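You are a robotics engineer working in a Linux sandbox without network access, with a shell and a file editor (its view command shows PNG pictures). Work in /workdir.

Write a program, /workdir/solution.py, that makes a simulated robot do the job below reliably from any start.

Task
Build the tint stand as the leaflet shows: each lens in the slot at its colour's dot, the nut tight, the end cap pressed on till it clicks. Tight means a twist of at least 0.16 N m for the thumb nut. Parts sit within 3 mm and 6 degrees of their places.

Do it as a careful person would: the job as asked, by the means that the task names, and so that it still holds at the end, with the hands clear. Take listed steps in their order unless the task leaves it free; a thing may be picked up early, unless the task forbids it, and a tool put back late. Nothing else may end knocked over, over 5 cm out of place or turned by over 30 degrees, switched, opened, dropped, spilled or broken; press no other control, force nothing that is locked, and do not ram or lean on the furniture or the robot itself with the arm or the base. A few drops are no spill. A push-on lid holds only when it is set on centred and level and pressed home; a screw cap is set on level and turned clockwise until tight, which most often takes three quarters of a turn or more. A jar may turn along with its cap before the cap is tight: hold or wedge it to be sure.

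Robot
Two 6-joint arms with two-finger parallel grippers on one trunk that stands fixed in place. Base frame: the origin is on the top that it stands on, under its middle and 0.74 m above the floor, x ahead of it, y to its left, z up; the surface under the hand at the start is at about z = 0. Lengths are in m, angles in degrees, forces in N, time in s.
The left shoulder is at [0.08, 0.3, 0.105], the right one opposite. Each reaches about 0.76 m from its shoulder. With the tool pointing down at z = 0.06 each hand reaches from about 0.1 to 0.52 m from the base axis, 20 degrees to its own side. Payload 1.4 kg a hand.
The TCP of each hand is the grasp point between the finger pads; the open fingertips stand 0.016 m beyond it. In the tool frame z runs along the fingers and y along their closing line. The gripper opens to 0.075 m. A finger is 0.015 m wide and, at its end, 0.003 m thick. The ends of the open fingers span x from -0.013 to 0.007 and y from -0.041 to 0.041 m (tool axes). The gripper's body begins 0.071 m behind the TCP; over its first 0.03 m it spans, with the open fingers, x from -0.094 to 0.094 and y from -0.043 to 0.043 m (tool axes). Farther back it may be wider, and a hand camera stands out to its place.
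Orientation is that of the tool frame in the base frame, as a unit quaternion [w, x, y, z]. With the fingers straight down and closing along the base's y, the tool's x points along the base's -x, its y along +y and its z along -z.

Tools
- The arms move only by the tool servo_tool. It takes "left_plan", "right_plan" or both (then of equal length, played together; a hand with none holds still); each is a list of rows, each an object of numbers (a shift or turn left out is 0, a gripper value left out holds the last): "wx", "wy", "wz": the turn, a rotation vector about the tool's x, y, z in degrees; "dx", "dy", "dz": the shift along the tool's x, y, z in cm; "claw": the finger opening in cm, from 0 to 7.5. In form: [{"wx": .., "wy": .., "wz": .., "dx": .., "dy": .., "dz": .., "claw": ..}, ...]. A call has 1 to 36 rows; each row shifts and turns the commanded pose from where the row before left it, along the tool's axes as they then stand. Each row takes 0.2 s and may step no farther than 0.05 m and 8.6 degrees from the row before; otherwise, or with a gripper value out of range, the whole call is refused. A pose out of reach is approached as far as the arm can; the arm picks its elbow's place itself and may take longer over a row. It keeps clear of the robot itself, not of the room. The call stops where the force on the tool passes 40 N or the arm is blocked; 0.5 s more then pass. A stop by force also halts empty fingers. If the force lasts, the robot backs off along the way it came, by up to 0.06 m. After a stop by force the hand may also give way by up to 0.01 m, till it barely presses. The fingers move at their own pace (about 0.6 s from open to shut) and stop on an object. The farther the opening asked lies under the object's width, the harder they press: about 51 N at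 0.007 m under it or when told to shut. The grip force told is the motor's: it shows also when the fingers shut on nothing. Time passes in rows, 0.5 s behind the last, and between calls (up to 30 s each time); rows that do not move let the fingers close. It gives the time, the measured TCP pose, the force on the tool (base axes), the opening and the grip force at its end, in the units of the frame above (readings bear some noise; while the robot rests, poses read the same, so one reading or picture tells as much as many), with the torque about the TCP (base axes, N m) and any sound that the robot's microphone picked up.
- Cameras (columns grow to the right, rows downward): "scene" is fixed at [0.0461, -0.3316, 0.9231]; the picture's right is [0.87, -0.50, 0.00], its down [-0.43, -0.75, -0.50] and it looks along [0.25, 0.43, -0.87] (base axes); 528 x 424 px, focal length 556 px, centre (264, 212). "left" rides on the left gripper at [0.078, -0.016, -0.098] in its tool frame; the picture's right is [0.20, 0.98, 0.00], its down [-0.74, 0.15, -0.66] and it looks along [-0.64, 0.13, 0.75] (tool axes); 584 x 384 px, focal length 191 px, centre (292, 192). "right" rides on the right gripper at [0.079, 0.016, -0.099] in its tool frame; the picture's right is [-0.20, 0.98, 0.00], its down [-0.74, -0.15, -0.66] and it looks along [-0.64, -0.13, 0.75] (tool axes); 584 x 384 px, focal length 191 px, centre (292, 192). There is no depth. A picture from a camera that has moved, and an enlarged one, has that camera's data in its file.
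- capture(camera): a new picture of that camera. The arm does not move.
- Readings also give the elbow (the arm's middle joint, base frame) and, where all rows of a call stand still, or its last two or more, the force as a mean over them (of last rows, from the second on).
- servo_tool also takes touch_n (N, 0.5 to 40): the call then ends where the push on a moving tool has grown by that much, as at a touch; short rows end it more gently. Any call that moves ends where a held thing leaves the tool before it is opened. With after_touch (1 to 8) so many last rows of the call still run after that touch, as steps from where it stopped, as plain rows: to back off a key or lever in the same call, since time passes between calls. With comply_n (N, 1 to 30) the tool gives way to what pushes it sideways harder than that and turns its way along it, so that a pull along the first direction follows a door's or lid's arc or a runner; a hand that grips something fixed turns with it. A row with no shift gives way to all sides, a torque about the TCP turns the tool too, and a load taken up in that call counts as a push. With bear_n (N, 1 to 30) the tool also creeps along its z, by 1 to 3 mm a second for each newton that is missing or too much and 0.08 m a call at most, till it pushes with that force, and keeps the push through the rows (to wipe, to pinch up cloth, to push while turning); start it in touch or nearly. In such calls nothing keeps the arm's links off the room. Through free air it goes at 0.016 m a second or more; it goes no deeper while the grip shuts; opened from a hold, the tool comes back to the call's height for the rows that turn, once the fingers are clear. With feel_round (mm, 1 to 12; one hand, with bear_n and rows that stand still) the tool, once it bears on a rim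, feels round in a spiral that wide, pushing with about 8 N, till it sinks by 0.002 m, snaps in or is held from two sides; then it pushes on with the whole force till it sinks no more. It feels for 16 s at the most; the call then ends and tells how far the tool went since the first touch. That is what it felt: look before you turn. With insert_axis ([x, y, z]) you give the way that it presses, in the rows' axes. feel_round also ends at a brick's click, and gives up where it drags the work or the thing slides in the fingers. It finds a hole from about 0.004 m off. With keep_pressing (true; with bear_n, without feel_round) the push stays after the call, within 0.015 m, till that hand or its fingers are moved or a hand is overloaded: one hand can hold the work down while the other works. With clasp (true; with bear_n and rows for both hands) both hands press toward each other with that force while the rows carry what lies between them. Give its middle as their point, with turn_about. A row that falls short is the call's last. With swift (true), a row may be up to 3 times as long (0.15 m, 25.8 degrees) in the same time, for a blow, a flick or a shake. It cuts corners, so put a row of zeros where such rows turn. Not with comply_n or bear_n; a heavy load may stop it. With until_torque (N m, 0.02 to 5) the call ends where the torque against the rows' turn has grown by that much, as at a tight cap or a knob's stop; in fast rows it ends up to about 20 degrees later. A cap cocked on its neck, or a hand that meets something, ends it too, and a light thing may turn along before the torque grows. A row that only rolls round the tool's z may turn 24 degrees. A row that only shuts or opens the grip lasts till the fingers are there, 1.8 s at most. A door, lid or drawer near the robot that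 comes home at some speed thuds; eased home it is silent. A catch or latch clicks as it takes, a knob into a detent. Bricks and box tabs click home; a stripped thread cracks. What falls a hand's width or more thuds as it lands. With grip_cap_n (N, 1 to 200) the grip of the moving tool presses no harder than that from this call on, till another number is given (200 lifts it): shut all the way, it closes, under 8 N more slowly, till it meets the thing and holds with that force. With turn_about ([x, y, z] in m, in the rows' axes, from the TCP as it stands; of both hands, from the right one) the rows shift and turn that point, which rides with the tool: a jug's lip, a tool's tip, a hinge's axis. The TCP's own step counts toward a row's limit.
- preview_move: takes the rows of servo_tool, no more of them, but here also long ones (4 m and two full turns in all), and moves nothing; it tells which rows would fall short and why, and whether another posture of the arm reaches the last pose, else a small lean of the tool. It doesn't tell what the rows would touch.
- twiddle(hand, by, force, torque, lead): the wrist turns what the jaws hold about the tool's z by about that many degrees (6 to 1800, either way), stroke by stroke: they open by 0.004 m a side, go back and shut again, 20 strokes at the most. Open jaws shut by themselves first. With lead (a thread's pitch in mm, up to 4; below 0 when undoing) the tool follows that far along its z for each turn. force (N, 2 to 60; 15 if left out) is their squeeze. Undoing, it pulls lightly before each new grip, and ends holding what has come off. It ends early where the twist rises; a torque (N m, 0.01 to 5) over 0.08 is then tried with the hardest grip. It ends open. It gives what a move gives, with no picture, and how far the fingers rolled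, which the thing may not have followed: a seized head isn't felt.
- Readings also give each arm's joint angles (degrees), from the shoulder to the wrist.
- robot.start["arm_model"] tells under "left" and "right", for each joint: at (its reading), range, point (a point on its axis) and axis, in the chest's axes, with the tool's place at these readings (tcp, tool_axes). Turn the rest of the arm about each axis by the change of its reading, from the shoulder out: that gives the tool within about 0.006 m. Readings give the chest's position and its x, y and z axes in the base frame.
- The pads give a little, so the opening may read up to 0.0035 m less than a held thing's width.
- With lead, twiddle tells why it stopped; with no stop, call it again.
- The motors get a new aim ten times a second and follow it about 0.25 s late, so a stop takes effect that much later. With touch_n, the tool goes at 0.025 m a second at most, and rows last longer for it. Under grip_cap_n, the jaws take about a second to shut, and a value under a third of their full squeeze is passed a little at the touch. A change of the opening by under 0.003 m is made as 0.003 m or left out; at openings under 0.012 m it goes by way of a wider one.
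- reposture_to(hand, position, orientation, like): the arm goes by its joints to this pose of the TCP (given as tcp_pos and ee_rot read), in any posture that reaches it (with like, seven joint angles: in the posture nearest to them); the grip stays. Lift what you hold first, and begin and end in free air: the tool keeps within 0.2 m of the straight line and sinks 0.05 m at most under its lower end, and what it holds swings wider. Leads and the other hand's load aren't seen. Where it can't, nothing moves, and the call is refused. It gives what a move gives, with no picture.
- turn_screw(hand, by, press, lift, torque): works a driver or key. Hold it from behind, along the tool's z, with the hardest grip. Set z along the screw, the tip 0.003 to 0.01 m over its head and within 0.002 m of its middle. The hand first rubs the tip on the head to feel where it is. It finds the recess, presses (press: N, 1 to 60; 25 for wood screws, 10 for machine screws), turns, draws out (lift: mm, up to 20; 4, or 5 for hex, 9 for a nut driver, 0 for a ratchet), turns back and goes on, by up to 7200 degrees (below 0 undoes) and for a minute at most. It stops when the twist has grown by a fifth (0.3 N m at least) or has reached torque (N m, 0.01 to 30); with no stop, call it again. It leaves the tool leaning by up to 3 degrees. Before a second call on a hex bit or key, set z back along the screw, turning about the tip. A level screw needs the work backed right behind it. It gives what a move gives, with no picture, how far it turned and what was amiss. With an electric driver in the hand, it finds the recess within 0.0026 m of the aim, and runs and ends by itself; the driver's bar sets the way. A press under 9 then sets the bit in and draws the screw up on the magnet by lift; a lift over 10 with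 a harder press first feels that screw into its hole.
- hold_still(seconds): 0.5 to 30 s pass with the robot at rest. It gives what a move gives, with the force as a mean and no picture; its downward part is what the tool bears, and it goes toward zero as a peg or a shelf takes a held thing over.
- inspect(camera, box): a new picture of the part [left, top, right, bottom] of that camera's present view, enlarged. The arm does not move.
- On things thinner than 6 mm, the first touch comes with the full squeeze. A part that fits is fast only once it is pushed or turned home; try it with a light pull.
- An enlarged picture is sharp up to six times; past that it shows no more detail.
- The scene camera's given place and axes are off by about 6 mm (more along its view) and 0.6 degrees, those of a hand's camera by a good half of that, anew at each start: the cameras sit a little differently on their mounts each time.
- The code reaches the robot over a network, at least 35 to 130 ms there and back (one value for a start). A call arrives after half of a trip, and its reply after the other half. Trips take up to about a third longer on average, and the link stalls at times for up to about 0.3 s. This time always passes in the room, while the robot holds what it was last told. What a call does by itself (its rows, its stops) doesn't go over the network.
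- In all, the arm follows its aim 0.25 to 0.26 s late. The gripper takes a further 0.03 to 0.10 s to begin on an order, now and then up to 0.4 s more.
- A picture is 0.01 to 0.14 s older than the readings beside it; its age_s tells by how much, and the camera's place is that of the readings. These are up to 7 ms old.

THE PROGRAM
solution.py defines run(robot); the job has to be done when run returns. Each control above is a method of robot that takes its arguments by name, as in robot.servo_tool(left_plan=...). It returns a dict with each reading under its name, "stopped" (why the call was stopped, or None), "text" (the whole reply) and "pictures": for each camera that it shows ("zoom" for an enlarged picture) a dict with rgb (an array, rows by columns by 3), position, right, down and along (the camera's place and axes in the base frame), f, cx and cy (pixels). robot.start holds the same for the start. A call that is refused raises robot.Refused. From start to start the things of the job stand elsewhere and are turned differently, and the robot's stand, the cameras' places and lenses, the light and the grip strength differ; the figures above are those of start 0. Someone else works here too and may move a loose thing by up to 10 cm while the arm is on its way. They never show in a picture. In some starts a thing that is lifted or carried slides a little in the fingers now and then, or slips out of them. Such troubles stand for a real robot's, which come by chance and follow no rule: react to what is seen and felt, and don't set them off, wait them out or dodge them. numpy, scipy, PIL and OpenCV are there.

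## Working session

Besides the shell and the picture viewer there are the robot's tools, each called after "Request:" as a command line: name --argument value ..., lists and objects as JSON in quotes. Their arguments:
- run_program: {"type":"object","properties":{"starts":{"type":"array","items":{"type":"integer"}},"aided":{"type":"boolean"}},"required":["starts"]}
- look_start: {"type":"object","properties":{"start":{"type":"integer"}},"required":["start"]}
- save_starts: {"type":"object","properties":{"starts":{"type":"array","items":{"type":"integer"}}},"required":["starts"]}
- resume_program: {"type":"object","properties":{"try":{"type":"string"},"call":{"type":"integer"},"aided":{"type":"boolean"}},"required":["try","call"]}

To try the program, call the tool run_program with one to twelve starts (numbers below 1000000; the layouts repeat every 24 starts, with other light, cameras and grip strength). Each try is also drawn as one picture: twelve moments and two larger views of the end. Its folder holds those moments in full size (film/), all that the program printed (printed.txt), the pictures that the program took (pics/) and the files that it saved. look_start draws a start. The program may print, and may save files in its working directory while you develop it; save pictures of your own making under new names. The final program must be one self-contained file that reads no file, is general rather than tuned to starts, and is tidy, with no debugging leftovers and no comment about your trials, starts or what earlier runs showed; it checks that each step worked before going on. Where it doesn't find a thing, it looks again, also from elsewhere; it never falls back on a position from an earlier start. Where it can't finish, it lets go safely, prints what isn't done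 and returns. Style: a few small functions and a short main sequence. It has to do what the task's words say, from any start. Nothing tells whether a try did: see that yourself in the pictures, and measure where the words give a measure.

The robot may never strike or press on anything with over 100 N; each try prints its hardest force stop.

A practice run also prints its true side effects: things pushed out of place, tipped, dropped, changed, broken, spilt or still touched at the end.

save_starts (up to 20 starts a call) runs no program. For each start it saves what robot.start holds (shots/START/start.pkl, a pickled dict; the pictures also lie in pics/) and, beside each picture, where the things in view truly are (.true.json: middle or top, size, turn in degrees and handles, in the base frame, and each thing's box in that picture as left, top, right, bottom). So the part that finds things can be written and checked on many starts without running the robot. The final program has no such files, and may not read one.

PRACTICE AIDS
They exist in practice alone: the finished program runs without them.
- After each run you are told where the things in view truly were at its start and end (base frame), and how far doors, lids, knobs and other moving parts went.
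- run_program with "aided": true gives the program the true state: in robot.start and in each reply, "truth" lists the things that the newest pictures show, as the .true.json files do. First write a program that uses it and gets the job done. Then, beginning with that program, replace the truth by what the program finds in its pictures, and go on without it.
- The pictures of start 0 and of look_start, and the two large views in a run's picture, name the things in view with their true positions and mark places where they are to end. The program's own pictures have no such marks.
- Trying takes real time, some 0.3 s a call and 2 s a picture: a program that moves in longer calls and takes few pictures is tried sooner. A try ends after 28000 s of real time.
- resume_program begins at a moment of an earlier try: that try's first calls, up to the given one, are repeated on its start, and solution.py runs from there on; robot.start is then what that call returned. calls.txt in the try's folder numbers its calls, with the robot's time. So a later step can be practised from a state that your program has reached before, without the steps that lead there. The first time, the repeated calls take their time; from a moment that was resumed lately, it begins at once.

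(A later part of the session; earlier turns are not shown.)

View /workdir/pics/m1.png

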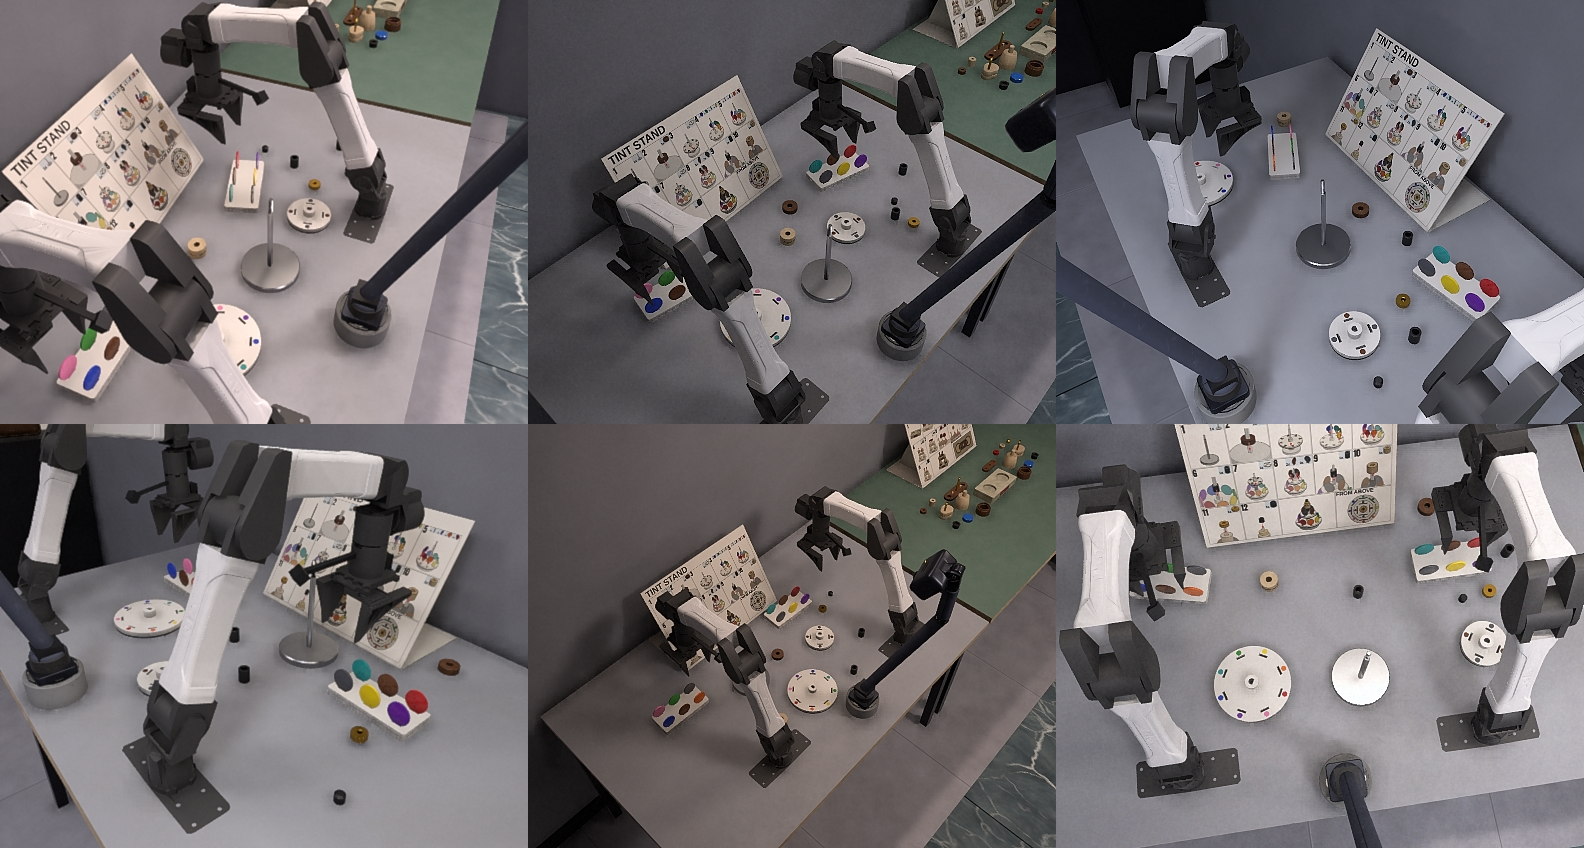

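```bash
cd /workdir; cat > solution.py <<'E'
import numpy as np, time
def run(robot):
    for c in [(250,145,20),(252,195,34),(186,272,32),(257,262,14),(331,292,12),(261,366,12),(375,331,12),(328,160,14),(410,275,45)]:
        x,y,h=c
        r=robot.inspect(camera='scene',box=[x-h*1.25,y-h,x+h*1.25,y+h])
        p=r['pictures']['zoom']
        print(p['f'],p['rgb'].shape,r['text'][:200], [t['name'] for t in r['truth']])
    for c in [(297,39,25),(408,46,25),(457,134,32)]:
        x,y,h=c
        r=robot.inspect(camera='right',box=[x-h*1.5,y-h,x+h*1.5,y+h])
        p=r['pictures']['zoom']
        print(p['f'],p['rgb'].shape,r['text'][:200],r['truth'])
    t=time.time()
    r=robot.servo_tool(right_plan=[{'dz':-2}]*3)
    print(time.time()-t, r['text'], r.keys(), r['pictures'].keys())
    for i in range(3):
        t=time.time()
        r=robot.servo_tool(right_plan=[{'dz':0}])
        print(time.time()-t, r['right_tcp_pos'],r['time'])
    t=time.time()
    r=robot.preview_move(right_plan=[{'dx':-40}])
    print(r)
    r=robot.capture(camera='right')
    print(time.time()-t, r['text'], r.keys(), r['pictures'].keys())
E
cat > mont.py <<'E'
import sys,glob
from PIL import Image, ImageDraw
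out=sys.argv[1]; n=int(sys.argv[2]); sc=float(sys.argv[3]); fs=sys.argv[4:]
ims=[Image.open(f).convert('RGB') for f in fs]
w=int(max(m.width for m in ims)*sc); h=int(max(m.height for m in ims)*sc)
W=Image.new('RGB',(w*n,h*((len(ims)+n-1)//n)))
for i,m in enumerate(ims):
    m=m.resize((int(m.width*sc),int(m.height*sc)),Image.LANCZOS)
    ImageDraw.Draw(m).text((2,2),fs[i].split('/')[-1][:-4],fill=(255,255,0))
    W.paste(m,(w*(i%n),h*(i//n)))
W.save(out)
E
```

```text
(no output)
```

Request:
run_program --starts '[0]' --aided true

```text
start 0: the program ran to its end; ended at 4 s after 18 calls; force stops 0; side effects: none; picture: runs/004_start0/film.png
truly, at the start (base frame, m): spindle base middle [0.302, 0.169, 0.1], turned 143.0 degrees; foot collar middle [0.24, 0.038, 0.007], turned -78.0 degrees; sample lens middle [0.488, -0.188, 0.031], turned -88.0 degrees; sample lens middle [0.423, 0.321, 0.031], turned -65.0 degrees; sample lens middle [0.439, -0.131, 0.031], turned -88.0 degrees; sample lens middle [0.442, 0.394, 0.031], turned -65.0 degrees; sample lens middle [0.485, -0.072, 0.031], turned -88.0 degrees; sample lens middle [0.374, 0.427, 0.031], turned -65.0 degrees; sample lens middle [0.44, -0.189, 0.031], turned -88.0 degrees; sample lens middle [0.418, 0.447, 0.031], turned -65.0 degrees; large tier middle [0.157, 0.471, 0.015], turned 115.0 degrees; sample lens middle [0.437, -0.073, 0.031], turned -88.0 degrees; sample lens middle [0.398, 0.374, 0.031], turned -65.0 degrees; sample lens middle [0.466, 0.341, 0.031], turned -65.0 degrees; sample lens middle [0.487, -0.13, 0.031], turned -88.0 degrees; small tier middle [0.119, 0.084, 0.015], turned 65.0 degrees
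truly, at the end (base frame, m): spindle base middle [0.302, 0.169, 0.1], turned 143.0 degrees; foot collar middle [0.24, 0.038, 0.007], turned -78.0 degrees; sample lens middle [0.488, -0.188, 0.031], turned -88.0 degrees; sample lens middle [0.423, 0.321, 0.031], turned -65.0 degrees; sample lens middle [0.439, -0.131, 0.031], turned -88.0 degrees; sample lens middle [0.442, 0.394, 0.031], turned -65.0 degrees; sample lens middle [0.485, -0.072, 0.031], turned -88.0 degrees; sample lens middle [0.374, 0.427, 0.031], turned -65.0 degrees; sample lens middle [0.44, -0.189, 0.031], turned -88.0 degrees; sample lens middle [0.418, 0.447, 0.031], turned -65.0 degrees; large tier middle [0.157, 0.471, 0.015], turned 115.0 degrees; sample lens middle [0.437, -0.073, 0.031], turned -88.0 degrees; sample lens middle [0.398, 0.374, 0.031], turned -65.0 degrees; sample lens middle [0.466, 0.341, 0.031], turned -65.0 degrees; sample lens middle [0.487, -0.13, 0.031], turned -88.0 degrees; small tier middle [0.119, 0.084, 0.015], turned 65.0 degrees
er); short by 0.396 m and 0.0 degrees; no clear posture reaches the last pose from here)', 'truth': [{'name': 'spindle base', 'centre': [0.302, 0.169, 0.1], 'size': [0.12, 0.12, 0.199], 'yaw': 143.0, 'tilt': 0, 'foot_top_z': [0.0, 0.199]}, {'name': 'foot collar', 'centre': [0.24, 0.038, 0.007], 'size': [0.04, 0.04, 0.014], 'yaw': -78.0, 'tilt': 0, 'foot_top_z': [0.0, 0.014]}, {'name': 'sample lens', 'centre': [0.488, -0.188, 0.031], 'size': [0.042, 0.004, 0.05], 'yaw': -88.0, 'tilt': 0, 'foot_top_z': [0.006, 0.057]}, {'name': 'sample lens', 'centre': [0.423, 0.321, 0.031], 'size': [0.042, 0.004, 0.05], 'yaw': -65.0, 'tilt': 0, 'foot_top_z': [0.006, 0.057]}, {'name': 'sample lens', 'centre': [0.439, -0.131, 0.031], 'size': [0.042, 0.004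, 0.05], 'yaw': -88.0, 'tilt': 0, 'foot_top_z': [0.006, 0.057]}, {'name': 'sample lens', 'centre': [0.442, 0.394, 0.031], 'size': [0.042, 0.004, 0.05], 'yaw': -65.0, 'tilt': 0, 'foot_top_z': [0.006, 0.057]}, {'name': 'sample lens', 'centre': [0.485, -0.072, 0.031], 'size': [0.042, 0.004, 0.05], 'yaw': -88.0, 'tilt': 0, 'foot_top_z': [0.006, 0.057]}, {'name': 'sample lens', 'centre': [0.374, 0.427, 0.031], 'size': [0.042, 0.004, 0.05], 'yaw': -65.0, 'tilt': 0, 'foot_top_z': [0.006, 0.057]}, {'name': 'sample lens', 'centre': [0.44, -0.189, 0.031], 'size': [0.042, 0.004, 0.05], 'yaw': -88.0, 'tilt': 0, 'foot_top_z': [0.006, 0.057]}, {'name': 'sample lens', 'centre': [0.418, 0.447, 0.031], 'size': [0.042, 0.004, 0.05], 'yaw': -65.0, 'tilt': 0, 'foot_top_z': [0.006, 0.057]}, {'name': 'large tier', 'centre': [0.157, 0.471, 0.015], 'size': [0.156, 0.156, 0.03], 'yaw': 115.0, 'tilt': 0, 'foot_top_z': [0.0, 0.03]}, {'name': 'sample lens', 'centre': [0.437, -0.073, 0.031], 'size': [0.042, 0.004, 0.05], 'yaw': -88.0, 'tilt': 0, 'foot_top_z': [0.006, 0.057]}, {'name': 'sample lens', 'centre': [0.398, 0.374, 0.031], 'size': [0.042, 0.004, 0.05], 'yaw': -65.0, 'tilt': 0, 'foot_top_z': [0.006, 0.057]}, {'name': 'sample lens', 'centre': [0.466, 0.341, 0.031], 'size': [0.042, 0.004, 0.05], 'yaw': -65.0, 'tilt': 0, 'foot_top_z': [0.006, 0.057]}, {'name': 'sample lens', 'centre': [0.487, -0.13, 0.031], 'size': [0.042, 0.004, 0.05], 'yaw': -88.0, 'tilt': 0, 'foot_top_z': [0.006, 0.057]}, {'name': 'small tier', 'centre': [0.119, 0.084, 0.015], 'size': [0.096, 0.096, 0.03], 'yaw': 65.0, 'tilt': 0, 'foot_top_z': [0.0, 0.03]}], 'pictures': {}}
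0.6366345882415771 taken dict_keys(['stopped', 'text', 'taken', 'truth', 'pictures']) dict_keys(['right'])
```

```bash
cd /workdir; cut -c1-260 runs/004_start0/printed.txt | tail -42; ls runs/004_start0/pics/*.png | wc -l; python3 mont.py pics/m1.png 4 0.8 runs/004_start0/pics/*zoom.png; cat runs/004_start0/calls.txt | tail -7
```

```text
5865.7 (424, 528, 3) 10.56 times; it has an f, cx and cy of its own ['spindle base', 'foot collar', 'sample lens', 'sample lens', 'sample lens', 'sample lens', 'sample lens', 'sample lens', 'sample lens', 'sample lens', 'large tier', 'sample lens', 'sample len
3450.4 (424, 528, 3) 6.21 times; it has an f, cx and cy of its own ['spindle base', 'foot collar', 'sample lens', 'sample lens', 'sample lens', 'sample lens', 'sample lens', 'sample lens', 'sample lens', 'sample lens', 'large tier', 'sample lens', 'sample lens
3666.1 (424, 528, 3) 6.60 times; it has an f, cx and cy of its own ['spindle base', 'foot collar', 'sample lens', 'sample lens', 'sample lens', 'sample lens', 'sample lens', 'sample lens', 'sample lens', 'sample lens', 'large tier', 'sample lens', 'sample lens
8379.6 (424, 528, 3) 15.08 times; it has an f, cx and cy of its own ['spindle base', 'foot collar', 'sample lens', 'sample lens', 'sample lens', 'sample lens', 'sample lens', 'sample lens', 'sample lens', 'sample lens', 'large tier', 'sample lens', 'sample len
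8887.5 (424, 528, 3) 16.00 times; it has an f, cx and cy of its own ['spindle base', 'foot collar', 'sample lens', 'sample lens', 'sample lens', 'sample lens', 'sample lens', 'sample lens', 'sample lens', 'sample lens', 'large tier', 'sample lens', 'sample len
8887.5 (424, 528, 3) 16.00 times; it has an f, cx and cy of its own ['spindle base', 'foot collar', 'sample lens', 'sample lens', 'sample lens', 'sample lens', 'sample lens', 'sample lens', 'sample lens', 'sample lens', 'large tier', 'sample lens', 'sample len
8887.5 (424, 528, 3) 16.00 times; it has an f, cx and cy of its own ['spindle base', 'foot collar', 'sample lens', 'sample lens', 'sample lens', 'sample lens', 'sample lens', 'sample lens', 'sample lens', 'sample lens', 'large tier', 'sample lens', 'sample len
8379.6 (424, 528, 3) 15.08 times; it has an f, cx and cy of its own ['spindle base', 'foot collar', 'sample lens', 'sample lens', 'sample lens', 'sample lens', 'sample lens', 'sample lens', 'sample lens', 'sample lens', 'large tier', 'sample lens', 'sample len
2609.3 (424, 528, 3) 4.70 times; it has an f, cx and cy of its own ['spindle base', 'foot collar', 'sample lens', 'sample lens', 'sample lens', 'sample lens', 'sample lens', 'sample lens', 'sample lens', 'sample lens', 'large tier', 'sample lens', 'sample lens
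1465.2 (384, 584, 3) 7.68 times; it has an f, cx and cy of its own [{'name': 'spindle base', 'centre': [0.302, 0.169, 0.1], 'size': [0.12, 0.12, 0.199], 'yaw': 143.0, 'tilt': 0, 'foot_top_z': [0.0, 0.199]}, {'name': 'foot collar', 'centre': [0.24, 0.038, 0.007
1465.2 (384, 584, 3) 7.68 times; it has an f, cx and cy of its own [{'name': 'spindle base', 'centre': [0.302, 0.169, 0.1], 'size': [0.12, 0.12, 0.199], 'yaw': 143.0, 'tilt': 0, 'foot_top_z': [0.0, 0.199]}, {'name': 'foot collar', 'centre': [0.24, 0.038, 0.007
1144.7 (384, 584, 3) 6.00 times; it has an f, cx and cy of its own [{'name': 'spindle base', 'centre': [0.302, 0.169, 0.1], 'size': [0.12, 0.12, 0.199], 'yaw': 143.0, 'tilt': 0, 'foot_top_z': [0.0, 0.199]}, {'name': 'foot collar', 'centre': [0.24, 0.038, 0.007
0.4345240592956543 time: 1.6
left_tcp_pos: [0.3997, 0.2963, 0.1205]
left_ee_rot: [0.004, -0.004, 1.0, -0.005]
left_wrist_force: [-0.2, -0.5, -0.2]
left_ft_torque: [0.0, -0.02, 0.0]
left_grip_width: 0.0751
left_finger_force: 0.1
left_joint angles: [0.3, 24.6, 0.0, 75.5, 79.4, 89.4, 0.8]
left_elbow: [0.19, 0.2988, 0.3451]
right_tcp_pos: [0.4171, -0.2962, 0.1537]
right_ee_rot: [0.043, 0.002, 0.999, 0.004]
right_wrist_force: [-7.3, -0.3, -5.4]
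right_ft_torque: [0.01, -0.51, 0.0]
right_grip_width: 0.0751
right_finger_force: 0.1
right_joint angles: [0.3, 25.6, 0.0, 65.8, 83.6, 89.6, 0.6]
right_elbow: [0.194, -0.299, 0.3431]
right hand out of reach, approached as far as the arm can: row 2 (row 2: joint 4 at its end (1 is at the shoulder); short by 0.016 m and 0.0 degrees)
right joints allow a turn about the tool's z of: [120.0, -120.0]
chest position: [-0.0002, -0.0001, 0.1051]
chest axes: [[1.0, 0.0, 0.0], [0.0, 1.0, 0.0], [0.0, 0.0, 1.0]] dict_keys(['stopped', 'text', 'time', 'left_tcp_pos', 'left_ee_rot', 'left_wrist_force', 'left_ft_torque', 'left_grip_width', 'left_finger_force', 'left_joint angles', 'left_elbow', 'right_tcp_pos
0.2675955295562744 [0.4172, -0.2962, 0.1538] 2.4
0.2751626968383789 [0.4172, -0.2962, 0.1538] 3.1
0.2661590576171875 [0.4173, -0.2962, 0.1538] 3.9
{'stopped': None, 'text': 'right hand would fall short: row 1 (row 1: joint 4 at its end (1 is at the shoulder); short by 0.396 m and 0.0 degrees; no clear posture reaches the last pose from here)', 'right hand would fall short': 'row 1 (row 1: joint 4 at its 
0.6366345882415771 taken dict_keys(['stopped', 'text', 'taken', 'truth', 'pictures']) dict_keys(['right'])
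16
12 0.6 s inspect
13 1.6 s servo_tool
14 2.4 s servo_tool
15 3.1 s servo_tool
16 3.9 s servo_tool
17 3.9 s preview_move
18 3.9 s capture
```

View /workdir/pics/m1.png

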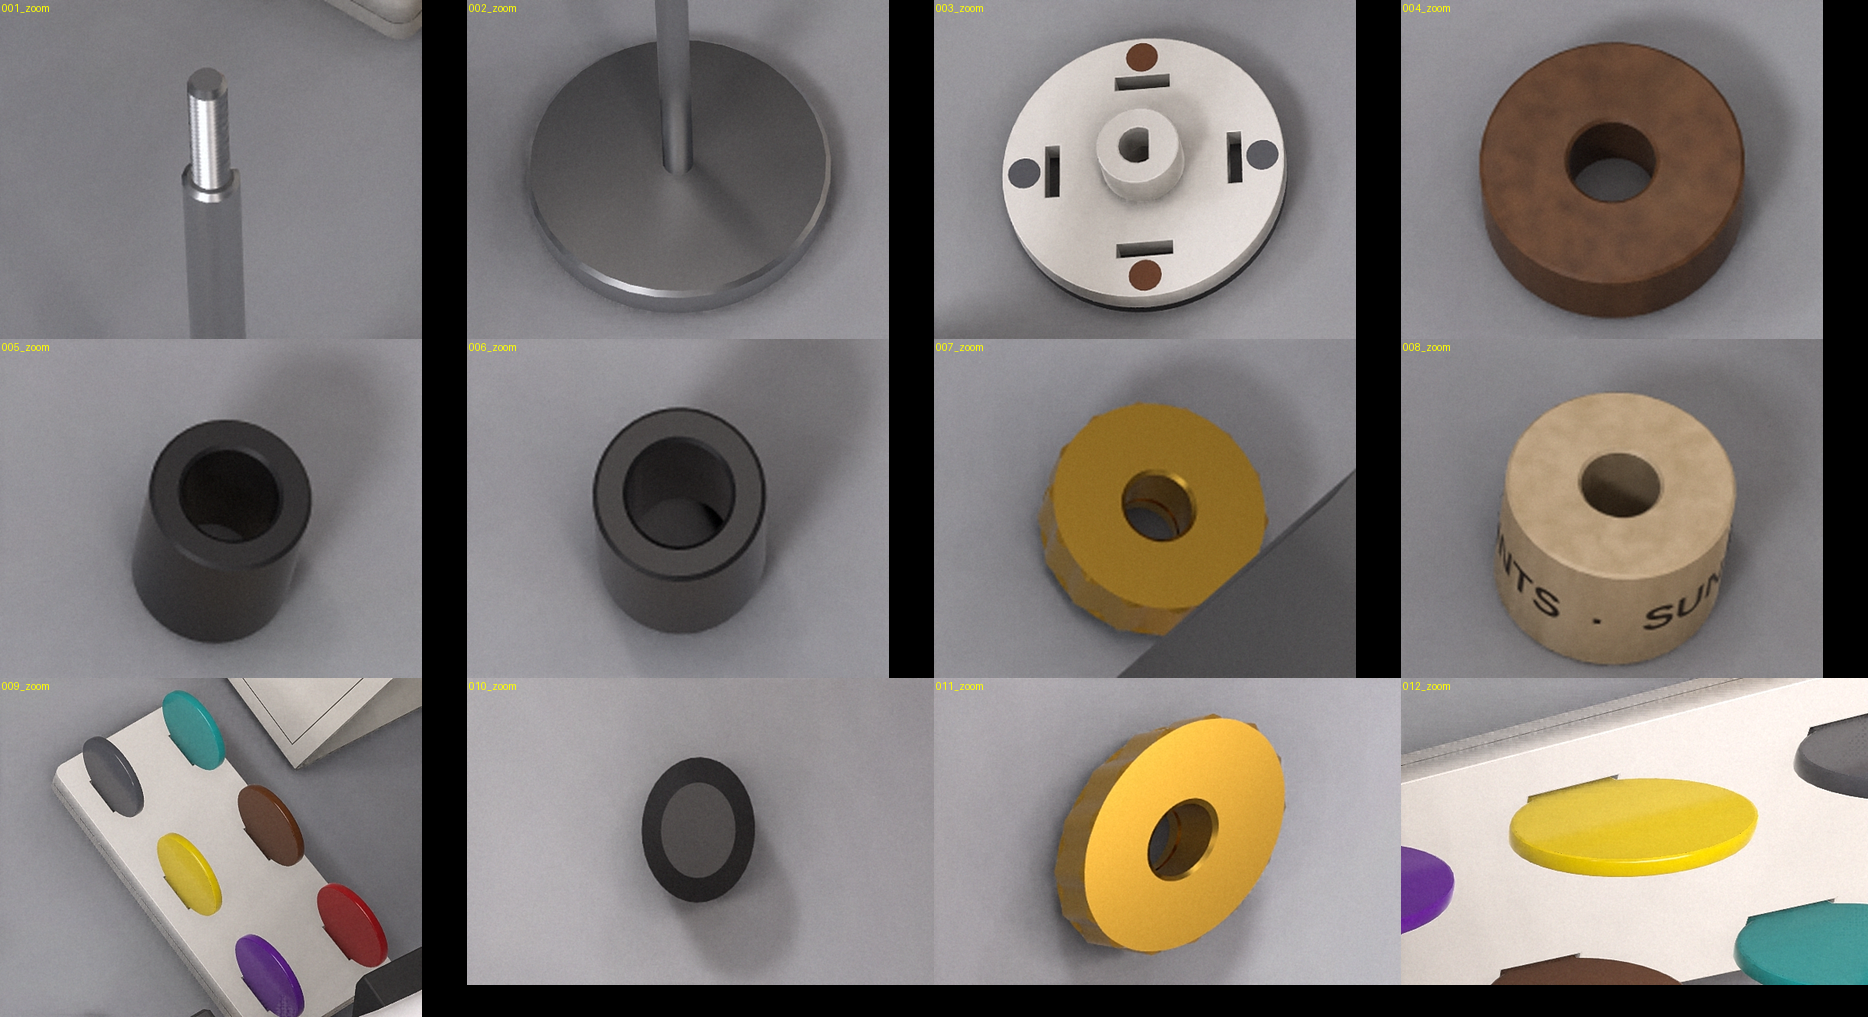

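```bash
cd /workdir; cat > solution.py <<'E'
import numpy as np, time, os, sys
def run(robot):
    print(os.getcwd(), os.listdir('/workdir') if os.path.exists('/workdir') else None, sys.version)
    import cv2, scipy; print(cv2.__version__, scipy.__version__, np.__version__, os.cpu_count())
    def s(r): return (np.round((np.array(r['right_tcp_pos'])-p0)*1000,1).tolist(), r['right_ee_rot'], r['right_wrist_force'],r['right_joint angles'])
    r=robot.servo_tool(right_plan=[{'dx':2,'dz':0.5}]*4)
    p0=np.array(r['right_tcp_pos']); print(p0)
    for ax in ['dx','dy','dz']:
        for sg in [1,-1]:
            for i in range(7):
                r=robot.servo_tool(right_plan=[{ax:0.1*sg}])
                print(ax,sg,s(r))
    for i in range(3):
        for sg in (1,-1):
            r=robot.servo_tool(right_plan=[{'dy':2*sg}]*2)
            print('dy big',sg,s(r))
    for i in range(2):
        for sg in (1,-1):
            r=robot.servo_tool(right_plan=[{'dz':-1.5*sg}]*2)
            print('dz big',sg,s(r))
    r=robot.hold_still(seconds=2); print(s(r))
    print(r['pictures'].keys())
E
```

```text
(no output)
```

Request:
run_program --starts '[0]'

```text
start 0: the program ran to its end; ended at 45 s after 54 calls; force stops 0; side effects: none; picture: runs/005_start0/film.png
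truly, at the start (base frame, m): spindle base middle [0.302, 0.169, 0.1], turned 143.0 degrees; foot collar middle [0.24, 0.038, 0.007], turned -78.0 degrees; sample lens middle [0.488, -0.188, 0.031], turned -88.0 degrees; sample lens middle [0.423, 0.321, 0.031], turned -65.0 degrees; sample lens middle [0.439, -0.131, 0.031], turned -88.0 degrees; sample lens middle [0.442, 0.394, 0.031], turned -65.0 degrees; sample lens middle [0.485, -0.072, 0.031], turned -88.0 degrees; sample lens middle [0.374, 0.427, 0.031], turned -65.0 degrees; sample lens middle [0.44, -0.189, 0.031], turned -88.0 degrees; sample lens middle [0.418, 0.447, 0.031], turned -65.0 degrees; large tier middle [0.157, 0.471, 0.015], turned 115.0 degrees; sample lens middle [0.437, -0.073, 0.031], turned -88.0 degrees; sample lens middle [0.398, 0.374, 0.031], turned -65.0 degrees; sample lens middle [0.466, 0.341, 0.031], turned -65.0 degrees; sample lens middle [0.487, -0.13, 0.031], turned -88.0 degrees; small tier middle [0.119, 0.084, 0.015], turned 65.0 degrees
truly, at the end (base frame, m): spindle base middle [0.302, 0.169, 0.1], turned 143.0 degrees; foot collar middle [0.24, 0.038, 0.007], turned -78.0 degrees; sample lens middle [0.488, -0.188, 0.031], turned -88.0 degrees; sample lens middle [0.423, 0.321, 0.031], turned -65.0 degrees; sample lens middle [0.439, -0.131, 0.031], turned -88.0 degrees; sample lens middle [0.442, 0.394, 0.031], turned -65.0 degrees; sample lens middle [0.485, -0.072, 0.031], turned -88.0 degrees; sample lens middle [0.374, 0.427, 0.031], turned -65.0 degrees; sample lens middle [0.44, -0.189, 0.031], turned -88.0 degrees; sample lens middle [0.418, 0.447, 0.031], turned -65.0 degrees; large tier middle [0.157, 0.471, 0.015], turned 115.0 degrees; sample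 lens middle [0.437, -0.073, 0.031], turned -88.0 degrees; sample lens middle [0.398, 0.374, 0.031], turned -65.0 degrees; sample lens middle [0.466, 0.341, 0.031], turned -65.0 degrees; sample lens middle [0.487, -0.13, 0.031], turned -88.0 degrees; small tier middle [0.119, 0.084, 0.015], turned 65.0 degrees
 -3.5], [0.003, 0.006, 1.0, 0.004], [0.3, 1.5, 2.2], [0.5, 6.5, 0.0, 101.7, 71.3, 89.6, 1.3])
dz 1 ([1.2, 1.9, -5.0], [0.002, 0.006, 1.0, 0.004], [2.2, -0.1, 0.4], [0.6, 6.5, 0.0, 102.1, 71.1, 89.6, 1.3])
dz 1 ([1.7, 1.4, -5.3], [0.003, 0.006, 1.0, 0.004], [-1.5, -0.5, 0.6], [0.5, 6.5, 0.0, 102.2, 71.0, 89.6, 1.3])
dz 1 ([2.6, 1.2, -5.9], [0.004, 0.007, 1.0, 0.003], [-0.4, 0.3, 2.4], [0.5, 6.6, 0.0, 102.2, 70.8, 89.6, 1.2])
dz -1 ([2.1, 1.4, -6.4], [0.004, 0.006, 1.0, 0.003], [-1.8, 0.6, -0.4], [0.5, 6.5, 0.0, 102.4, 70.7, 89.6, 1.2])
dz -1 ([2.4, 1.4, -5.9], [0.004, 0.006, 1.0, 0.003], [-2.6, 0.3, -1.9], [0.5, 6.5, 0.0, 102.2, 70.8, 89.6, 1.2])
dz -1 ([3.8, 1.9, -4.8], [0.006, 0.006, 1.0, 0.004], [-3.0, 0.5, -2.4], [0.6, 6.6, 0.0, 101.9, 70.8, 89.6, 1.2])
dz -1 ([4.3, 1.7, -4.0], [0.007, 0.006, 1.0, 0.003], [-2.7, 0.2, -1.9], [0.5, 6.6, 0.0, 101.8, 70.8, 89.6, 1.2])
dz -1 ([3.9, 1.7, -3.1], [0.007, 0.006, 1.0, 0.003], [-2.4, 0.2, -2.0], [0.6, 6.5, 0.0, 101.6, 71.1, 89.6, 1.2])
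dz -1 ([4.4, 1.3, -1.7], [0.007, 0.006, 1.0, 0.003], [-2.9, 0.6, -1.3], [0.5, 6.6, 0.0, 101.2, 71.4, 89.6, 1.2])
dz -1 ([4.0, 1.4, -0.9], [0.007, 0.006, 1.0, 0.003], [-2.6, 1.2, -2.5], [0.5, 6.5, 0.0, 101.0, 71.7, 89.6, 1.2])
dy big 1 ([3.4, 41.6, -0.5], [0.007, -0.005, 1.0, 0.005], [-4.7, -1.1, -1.6], [8.1, 7.0, 0.0, 100.4, 71.7, 89.5, 7.5])
dy big -1 ([2.5, 2.3, -2.1], [0.003, 0.011, 1.0, 0.004], [5.3, 1.2, 0.5], [0.6, 6.6, 0.0, 101.4, 71.7, 89.6, 1.9])
dy big 1 ([3.3, 40.9, -0.9], [0.006, -0.005, 1.0, 0.005], [-3.7, -0.5, -1.7], [8.1, 7.1, 0.0, 100.5, 71.7, 89.5, 7.5])
dy big -1 ([3.4, 2.1, -2.9], [0.002, 0.012, 1.0, 0.003], [5.1, 0.2, 0.9], [0.5, 6.9, 0.0, 101.2, 71.7, 89.6, 1.9])
dy big 1 ([2.5, 40.7, -2.0], [0.004, -0.005, 1.0, 0.005], [-4.7, -1.1, -1.1], [8.0, 7.1, 0.0, 100.7, 71.6, 89.5, 7.4])
dy big -1 ([3.6, 2.2, -2.1], [0.004, 0.011, 1.0, 0.003], [4.5, 0.1, 0.7], [0.6, 6.8, 0.0, 101.1, 71.7, 89.6, 1.9])
dz big 1 ([6.9, 1.1, 27.8], [0.011, 0.007, 1.0, 0.003], [1.0, 0.7, -3.2], [0.4, 6.7, 0.0, 94.3, 77.8, 89.6, 1.2])
dz big -1 ([0.0, 1.4, 1.1], [-0.003, 0.006, 1.0, 0.004], [3.3, -1.4, 1.5], [0.5, 6.7, 0.0, 100.6, 73.1, 89.6, 1.2])
dz big 1 ([6.4, 1.1, 26.3], [0.01, 0.007, 1.0, 0.003], [1.7, 0.5, -2.4], [0.5, 6.7, 0.0, 94.7, 77.5, 89.6, 1.2])
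dz big -1 ([-0.6, 1.1, 0.6], [-0.003, 0.007, 1.0, 0.004], [3.6, -0.4, 1.5], [0.5, 6.6, 0.0, 100.8, 73.0, 89.6, 1.2])
([2.0, 1.3, -0.2], [0.001, 0.006, 1.0, 0.004], [0.7, 0.4, 1.2], [0.5, 6.6, 0.0, 100.9, 72.3, 89.6, 1.2])
dict_keys([])
```

```bash
cd /workdir; cat runs/005_start0/printed.txt; ls runs/005_start0/pics | wc -l
```

```text
/workdir/runs/005_start0 ['shots', 'solution.py', 'mont.py', 'pics', 'start0', 'runs'] 3.13.15 (main, Aug  5 2026, 12:25:43) [GCC 15.3.0]
4.12.0 1.16.1 2.3.5 2
[ 0.3168 -0.2969  0.1105]
dx 1 ([1.0, 0.1, -1.2], [0.0, 0.003, 1.0, 0.003], [3.9, 0.2, 1.2], [0.3, 6.6, 0.0, 101.2, 72.2, 89.6, 0.7])
dx 1 ([-0.2, 0.2, -1.4], [0.0, 0.002, 1.0, 0.003], [5.0, 0.2, 1.4], [0.4, 6.3, 0.0, 101.5, 72.1, 89.6, 0.7])
dx 1 ([-1.2, 0.3, -1.7], [0.0, 0.002, 1.0, 0.003], [5.2, -0.4, 1.1], [0.4, 6.1, 0.0, 101.8, 72.1, 89.6, 0.7])
dx 1 ([-1.3, 0.3, -1.8], [0.0, 0.002, 1.0, 0.003], [5.3, 0.0, 0.1], [0.4, 6.1, 0.0, 101.9, 72.0, 89.6, 0.7])
dx 1 ([-2.4, 0.6, -1.5], [0.0, 0.002, 1.0, 0.003], [5.0, 0.0, 1.4], [0.4, 5.8, 0.0, 102.1, 72.0, 89.6, 0.7])
dx 1 ([-3.7, 0.5, -1.1], [0.001, 0.002, 1.0, 0.003], [4.9, -0.2, 1.3], [0.4, 5.4, 0.0, 102.4, 72.0, 89.6, 0.7])
dx 1 ([-4.9, 0.7, -1.4], [0.0, 0.002, 1.0, 0.003], [5.2, 0.2, 1.7], [0.4, 5.3, 0.0, 102.7, 72.0, 89.6, 0.7])
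dx -1 ([-4.8, 0.6, -1.6], [0.0, 0.002, 1.0, 0.003], [-0.1, 0.4, -1.0], [0.4, 5.3, 0.0, 102.7, 72.0, 89.6, 0.7])
dx -1 ([-4.4, 0.5, -1.1], [0.001, 0.002, 1.0, 0.003], [-2.2, -0.2, -2.3], [0.4, 5.3, 0.0, 102.5, 72.0, 89.6, 0.7])
dx -1 ([-2.0, 0.6, 0.2], [0.004, 0.003, 1.0, 0.004], [-3.9, -0.2, -2.5], [0.5, 5.5, 0.0, 102.0, 72.0, 89.6, 0.7])
dx -1 ([-1.2, 0.8, -0.4], [0.004, 0.003, 1.0, 0.004], [-5.3, 0.1, -2.7], [0.4, 5.7, 0.0, 101.9, 72.0, 89.6, 0.7])
dx -1 ([0.0, 0.6, -0.2], [0.004, 0.002, 1.0, 0.004], [-3.8, -0.3, -2.5], [0.5, 5.9, 0.0, 101.6, 72.0, 89.6, 0.7])
dx -1 ([1.6, 0.7, -0.1], [0.005, 0.003, 1.0, 0.004], [-4.7, -0.1, -2.0], [0.4, 6.2, 0.0, 101.3, 72.0, 89.6, 0.7])
dx -1 ([2.0, 0.3, 0.0], [0.005, 0.003, 1.0, 0.004], [-4.6, -0.3, -1.8], [0.4, 6.2, 0.0, 101.2, 72.0, 89.6, 0.7])
dy 1 ([2.9, 1.4, 0.1], [0.005, 0.002, 1.0, 0.004], [-4.1, -0.9, -1.2], [0.6, 6.4, 0.0, 101.0, 72.0, 89.6, 0.7])
dy 1 ([3.1, 1.9, 0.1], [0.005, 0.001, 1.0, 0.003], [-4.6, -1.0, -2.4], [0.7, 6.4, 0.0, 101.0, 72.0, 89.6, 0.8])
dy 1 ([3.0, 3.4, -0.1], [0.005, 0.0, 1.0, 0.003], [-0.7, -0.7, 1.7], [1.0, 6.4, 0.0, 101.0, 71.9, 89.6, 0.9])
dy 1 ([2.9, 4.0, 0.2], [0.005, 0.0, 1.0, 0.003], [-0.8, -0.6, 0.3], [1.1, 6.4, 0.0, 101.0, 72.0, 89.6, 1.1])
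dy 1 ([3.1, 5.5, -0.2], [0.005, 0.0, 1.0, 0.004], [0.2, -1.3, 2.3], [1.4, 6.4, 0.0, 101.0, 71.9, 89.6, 1.4])
dy 1 ([2.8, 6.7, 0.0], [0.005, 0.0, 1.0, 0.004], [0.6, -0.9, 1.0], [1.6, 6.4, 0.0, 101.0, 72.0, 89.6, 1.6])
dy 1 ([2.9, 7.0, 0.0], [0.005, 0.0, 1.0, 0.004], [-4.3, -0.9, -2.1], [1.6, 6.5, 0.0, 101.0, 72.0, 89.6, 1.7])
dy -1 ([2.9, 6.8, -0.2], [0.005, 0.001, 1.0, 0.004], [0.2, -0.6, 1.0], [1.6, 6.4, 0.0, 101.0, 71.9, 89.6, 1.7])
dy -1 ([3.3, 5.9, -0.2], [0.005, 0.002, 1.0, 0.004], [-4.7, -0.3, -1.3], [1.5, 6.5, 0.0, 101.0, 72.0, 89.6, 1.7])
dy -1 ([3.1, 5.1, 0.1], [0.005, 0.003, 1.0, 0.004], [-3.0, 0.5, -1.5], [1.3, 6.5, 0.0, 100.9, 72.0, 89.6, 1.6])
dy -1 ([3.0, 4.7, 0.2], [0.005, 0.003, 1.0, 0.004], [1.7, 1.2, 0.2], [1.2, 6.5, 0.0, 100.9, 72.0, 89.6, 1.6])
dy -1 ([3.2, 2.9, -0.2], [0.005, 0.006, 1.0, 0.003], [-0.8, 0.3, 0.1], [0.8, 6.5, 0.0, 100.9, 72.0, 89.6, 1.5])
dy -1 ([3.2, 2.9, -0.2], [0.005, 0.006, 1.0, 0.003], [0.2, 0.4, 0.1], [0.8, 6.5, 0.0, 100.9, 72.0, 89.6, 1.5])
dy -1 ([3.1, 1.5, -0.1], [0.005, 0.007, 1.0, 0.003], [-1.0, 0.8, 0.1], [0.5, 6.5, 0.0, 100.9, 72.0, 89.6, 1.3])
dz 1 ([3.1, 1.9, -0.3], [0.005, 0.006, 1.0, 0.003], [0.6, 0.9, 1.5], [0.6, 6.5, 0.0, 101.0, 71.9, 89.6, 1.3])
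dz 1 ([1.4, 1.8, -2.2], [0.002, 0.006, 1.0, 0.003], [1.3, 1.2, 1.9], [0.6, 6.5, 0.0, 101.5, 71.8, 89.6, 1.3])
dz 1 ([2.4, 1.4, -2.6], [0.003, 0.007, 1.0, 0.004], [0.1, 0.6, 1.6], [0.5, 6.5, 0.0, 101.6, 71.5, 89.6, 1.3])
dz 1 ([2.2, 1.6, -3.5], [0.003, 0.006, 1.0, 0.004], [0.3, 1.5, 2.2], [0.5, 6.5, 0.0, 101.7, 71.3, 89.6, 1.3])
dz 1 ([1.2, 1.9, -5.0], [0.002, 0.006, 1.0, 0.004], [2.2, -0.1, 0.4], [0.6, 6.5, 0.0, 102.1, 71.1, 89.6, 1.3])
dz 1 ([1.7, 1.4, -5.3], [0.003, 0.006, 1.0, 0.004], [-1.5, -0.5, 0.6], [0.5, 6.5, 0.0, 102.2, 71.0, 89.6, 1.3])
dz 1 ([2.6, 1.2, -5.9], [0.004, 0.007, 1.0, 0.003], [-0.4, 0.3, 2.4], [0.5, 6.6, 0.0, 102.2, 70.8, 89.6, 1.2])
dz -1 ([2.1, 1.4, -6.4], [0.004, 0.006, 1.0, 0.003], [-1.8, 0.6, -0.4], [0.5, 6.5, 0.0, 102.4, 70.7, 89.6, 1.2])
dz -1 ([2.4, 1.4, -5.9], [0.004, 0.006, 1.0, 0.003], [-2.6, 0.3, -1.9], [0.5, 6.5, 0.0, 102.2, 70.8, 89.6, 1.2])
dz -1 ([3.8, 1.9, -4.8], [0.006, 0.006, 1.0, 0.004], [-3.0, 0.5, -2.4], [0.6, 6.6, 0.0, 101.9, 70.8, 89.6, 1.2])
dz -1 ([4.3, 1.7, -4.0], [0.007, 0.006, 1.0, 0.003], [-2.7, 0.2, -1.9], [0.5, 6.6, 0.0, 101.8, 70.8, 89.6, 1.2])
dz -1 ([3.9, 1.7, -3.1], [0.007, 0.006, 1.0, 0.003], [-2.4, 0.2, -2.0], [0.6, 6.5, 0.0, 101.6, 71.1, 89.6, 1.2])
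dz -1 ([4.4, 1.3, -1.7], [0.007, 0.006, 1.0, 0.003], [-2.9, 0.6, -1.3], [0.5, 6.6, 0.0, 101.2, 71.4, 89.6, 1.2])
dz -1 ([4.0, 1.4, -0.9], [0.007, 0.006, 1.0, 0.003], [-2.6, 1.2, -2.5], [0.5, 6.5, 0.0, 101.0, 71.7, 89.6, 1.2])
dy big 1 ([3.4, 41.6, -0.5], [0.007, -0.005, 1.0, 0.005], [-4.7, -1.1, -1.6], [8.1, 7.0, 0.0, 100.4, 71.7, 89.5, 7.5])
dy big -1 ([2.5, 2.3, -2.1], [0.003, 0.011, 1.0, 0.004], [5.3, 1.2, 0.5], [0.6, 6.6, 0.0, 101.4, 71.7, 89.6, 1.9])
dy big 1 ([3.3, 40.9, -0.9], [0.006, -0.005, 1.0, 0.005], [-3.7, -0.5, -1.7], [8.1, 7.1, 0.0, 100.5, 71.7, 89.5, 7.5])
dy big -1 ([3.4, 2.1, -2.9], [0.002, 0.012, 1.0, 0.003], [5.1, 0.2, 0.9], [0.5, 6.9, 0.0, 101.2, 71.7, 89.6, 1.9])
dy big 1 ([2.5, 40.7, -2.0], [0.004, -0.005, 1.0, 0.005], [-4.7, -1.1, -1.1], [8.0, 7.1, 0.0, 100.7, 71.6, 89.5, 7.4])
dy big -1 ([3.6, 2.2, -2.1], [0.004, 0.011, 1.0, 0.003], [4.5, 0.1, 0.7], [0.6, 6.8, 0.0, 101.1, 71.7, 89.6, 1.9])
dz big 1 ([6.9, 1.1, 27.8], [0.011, 0.007, 1.0, 0.003], [1.0, 0.7, -3.2], [0.4, 6.7, 0.0, 94.3, 77.8, 89.6, 1.2])
dz big -1 ([0.0, 1.4, 1.1], [-0.003, 0.006, 1.0, 0.004], [3.3, -1.4, 1.5], [0.5, 6.7, 0.0, 100.6, 73.1, 89.6, 1.2])
dz big 1 ([6.4, 1.1, 26.3], [0.01, 0.007, 1.0, 0.003], [1.7, 0.5, -2.4], [0.5, 6.7, 0.0, 94.7, 77.5, 89.6, 1.2])
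dz big -1 ([-0.6, 1.1, 0.6], [-0.003, 0.007, 1.0, 0.004], [3.6, -0.4, 1.5], [0.5, 6.6, 0.0, 100.8, 73.0, 89.6, 1.2])
([2.0, 1.3, -0.2], [0.001, 0.006, 1.0, 0.004], [0.7, 0.4, 1.2], [0.5, 6.6, 0.0, 100.9, 72.3, 89.6, 1.2])
dict_keys([])
6
```

```bash
mkdir -p /workdir/dev; cd /workdir; cat > dev/kin.py <<'E'
import numpy as np
from scipy.spatial.transform import Rotation as Rot
rad=np.radians; deg=np.degrees
def unit(v): v=np.asarray(v,float); return v/np.linalg.norm(v)
def rotv(w):
    w=np.asarray(w,float); a=np.linalg.norm(w)
    if a<1e-12: return np.eye(3)
    x,y,z=w/a; K=np.array([[0,-z,y],[z,0,-x],[-y,x,0]])
    return np.eye(3)+np.sin(a)*K+(1-np.cos(a))*K@K
def logr(R): return Rot.from_matrix(R).as_rotvec()
def pose(R=None,p=(0,0,0)):
    T=np.eye(4); T[:3,3]=p
    if R is not None: T[:3,:3]=R
    return T
def inv(T): return pose(T[:3,:3].T,-T[:3,:3].T@T[:3,3])
def rx(a): return rotv([rad(a),0,0])
def ry(a): return rotv([0,rad(a),0])
def rz(a): return rotv([0,0,rad(a)])
def grip_rot(az,tilt,side=0):
    """camera side looks along azimuth az; tilt>0 raises the camera (fingers point to az+180)"""
    return rz(az)@ry(180+tilt)@rx(side)
def read_pose(r,h):
    w,x,y,z=r[h+'_ee_rot']
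    return pose(Rot.from_quat([x,y,z,w]).as_matrix(),r[h+'_tcp_pos'])
def cam_pose(p):
    R=np.c_[p['right'],p['down'],p['along']]
    u,_,v=np.linalg.svd(R)
    return pose(u@v,p['position'])
# canonical arm: joints q1 (yaw, + left), q2,q3,q4 pitch, q5, q6
L2=0.264; L3=0.25224; L4=0.074; TOOL=np.array([0.044,0,0.1667])
E
python3 - <<'E'
import pickle,sys,numpy as np
sys.path.insert(0,'/workdir/dev')
from kin import *
np.set_printoptions(precision=4,suppress=True,linewidth=150)
for s in [0,2,8,3]:
  st=pickle.load(open(f'/workdir/shots/{s}/start.pkl','rb'))
  for h in ['left','right']:
    m=st['arm_model'][h]
    P=np.array(m['point']);A=np.array(m['axis']);at=np.array(m['at'])
    ref=np.array([0,0,0,90,90,90,0.])
    T=np.eye(4); out=[]
    for i in [0,1,3,4,5,6]:
        out.append((T[:3,:3]@P[i]+T[:3,3],T[:3,:3]@A[i]))
        R=rotv(unit(A[i])*rad(ref[i]-at[i])); T=T@pose(R,P[i]-R@P[i])
    T0=pose(np.array(m['tool_axes']).T,m['tcp'])
    if s==0 or (s==8 and h=='left'):
        for o in out: print(o)
        print(T@T0)
    Tc=inv(pose(np.array(m['tool_axes']).T,np.array(m['tcp'])+st['chest position']))@cam_pose(st['pictures'][h])
    print(s,h,Tc[:3,3],deg(logr(Tc[:3,:3])),st['pictures'][h]['f'])
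E
```

```text
(array([ 0.06  ,  0.3   , -0.0409]), array([ 0.,  0., -1.]))
(array([0.08, 0.3 , 0.  ]), array([-0.0001,  1.    ,  0.    ]))
(array([0.08 , 0.3  , 0.264]), array([-0.0001,  1.    , -0.    ]))
(array([0.325, 0.3  , 0.324]), array([-0.0001,  1.    , -0.    ]))
(array([0.3645, 0.3   , 0.25  ]), array([ 1.    ,  0.0001, -0.0001]))
(array([0.325 , 0.3   , 0.2147]), array([0., 0., 1.]))
[[-1.      0.     -0.      0.281 ]
 [-0.      1.     -0.      0.3001]
 [ 0.      0.     -1.      0.0838]
 [ 0.      0.      0.      1.    ]]
0 left [ 0.0777 -0.0162 -0.0983] [-34.3283 -27.9281  74.6876] 190.8
(array([ 0.06  , -0.3   , -0.0409]), array([0., 0., 1.]))
(array([ 0.08, -0.3 ,  0.  ]), array([0., 1., 0.]))
(array([ 0.08 , -0.3  ,  0.264]), array([0., 1., 0.]))
(array([ 0.325, -0.3  ,  0.324]), array([0., 1., 0.]))
(array([ 0.3645, -0.3   ,  0.2501]), array([-1.,  0., -0.]))
(array([ 0.325 , -0.3001,  0.2147]), array([ 0.0001,  0.    , -1.    ]))
[[-1.      0.      0.0001  0.281 ]
 [ 0.      1.      0.     -0.3   ]
 [-0.     -0.0001 -1.      0.0837]
 [ 0.      0.      0.      1.    ]]
0 right [ 0.0797  0.0159 -0.0996] [-29.5037 -36.2162  96.8182] 190.8
2 left [ 0.0787 -0.0162 -0.0995] [-34.3605 -28.0033  74.7609] 190.8
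2 right [ 0.0783  0.0157 -0.0994] [-29.5197 -36.2689  96.902 ] 190.8
(array([ 0.06  ,  0.3   , -0.0409]), array([ 0.,  0., -1.]))
(array([0.08, 0.3 , 0.  ]), array([-0.,  1.,  0.]))
(array([0.08 , 0.3  , 0.264]), array([-0.,  1., -0.]))
(array([0.325, 0.3  , 0.324]), array([-0.,  1., -0.]))
(array([0.3644, 0.3   , 0.25  ]), array([ 1.,  0., -0.]))
(array([0.325 , 0.3   , 0.2147]), array([-0.,  0.,  1.]))
[[-1.      0.      0.      0.281 ]
 [ 0.      1.     -0.      0.3   ]
 [-0.     -0.     -1.      0.0837]
 [ 0.      0.      0.      1.    ]]
8 left [ 0.0789 -0.0164 -0.1001] [-34.4194 -27.9859  74.6876] 190.8
8 right [ 0.0788  0.0152 -0.0994] [-29.5944 -36.229   96.8224] 190.8
3 left [ 0.0789 -0.0166 -0.0998] [-34.2854 -27.9857  74.697 ] 190.8
3 right [ 0.0798  0.0155 -0.0994] [-29.4612 -36.2965  96.8184] 190.8
```

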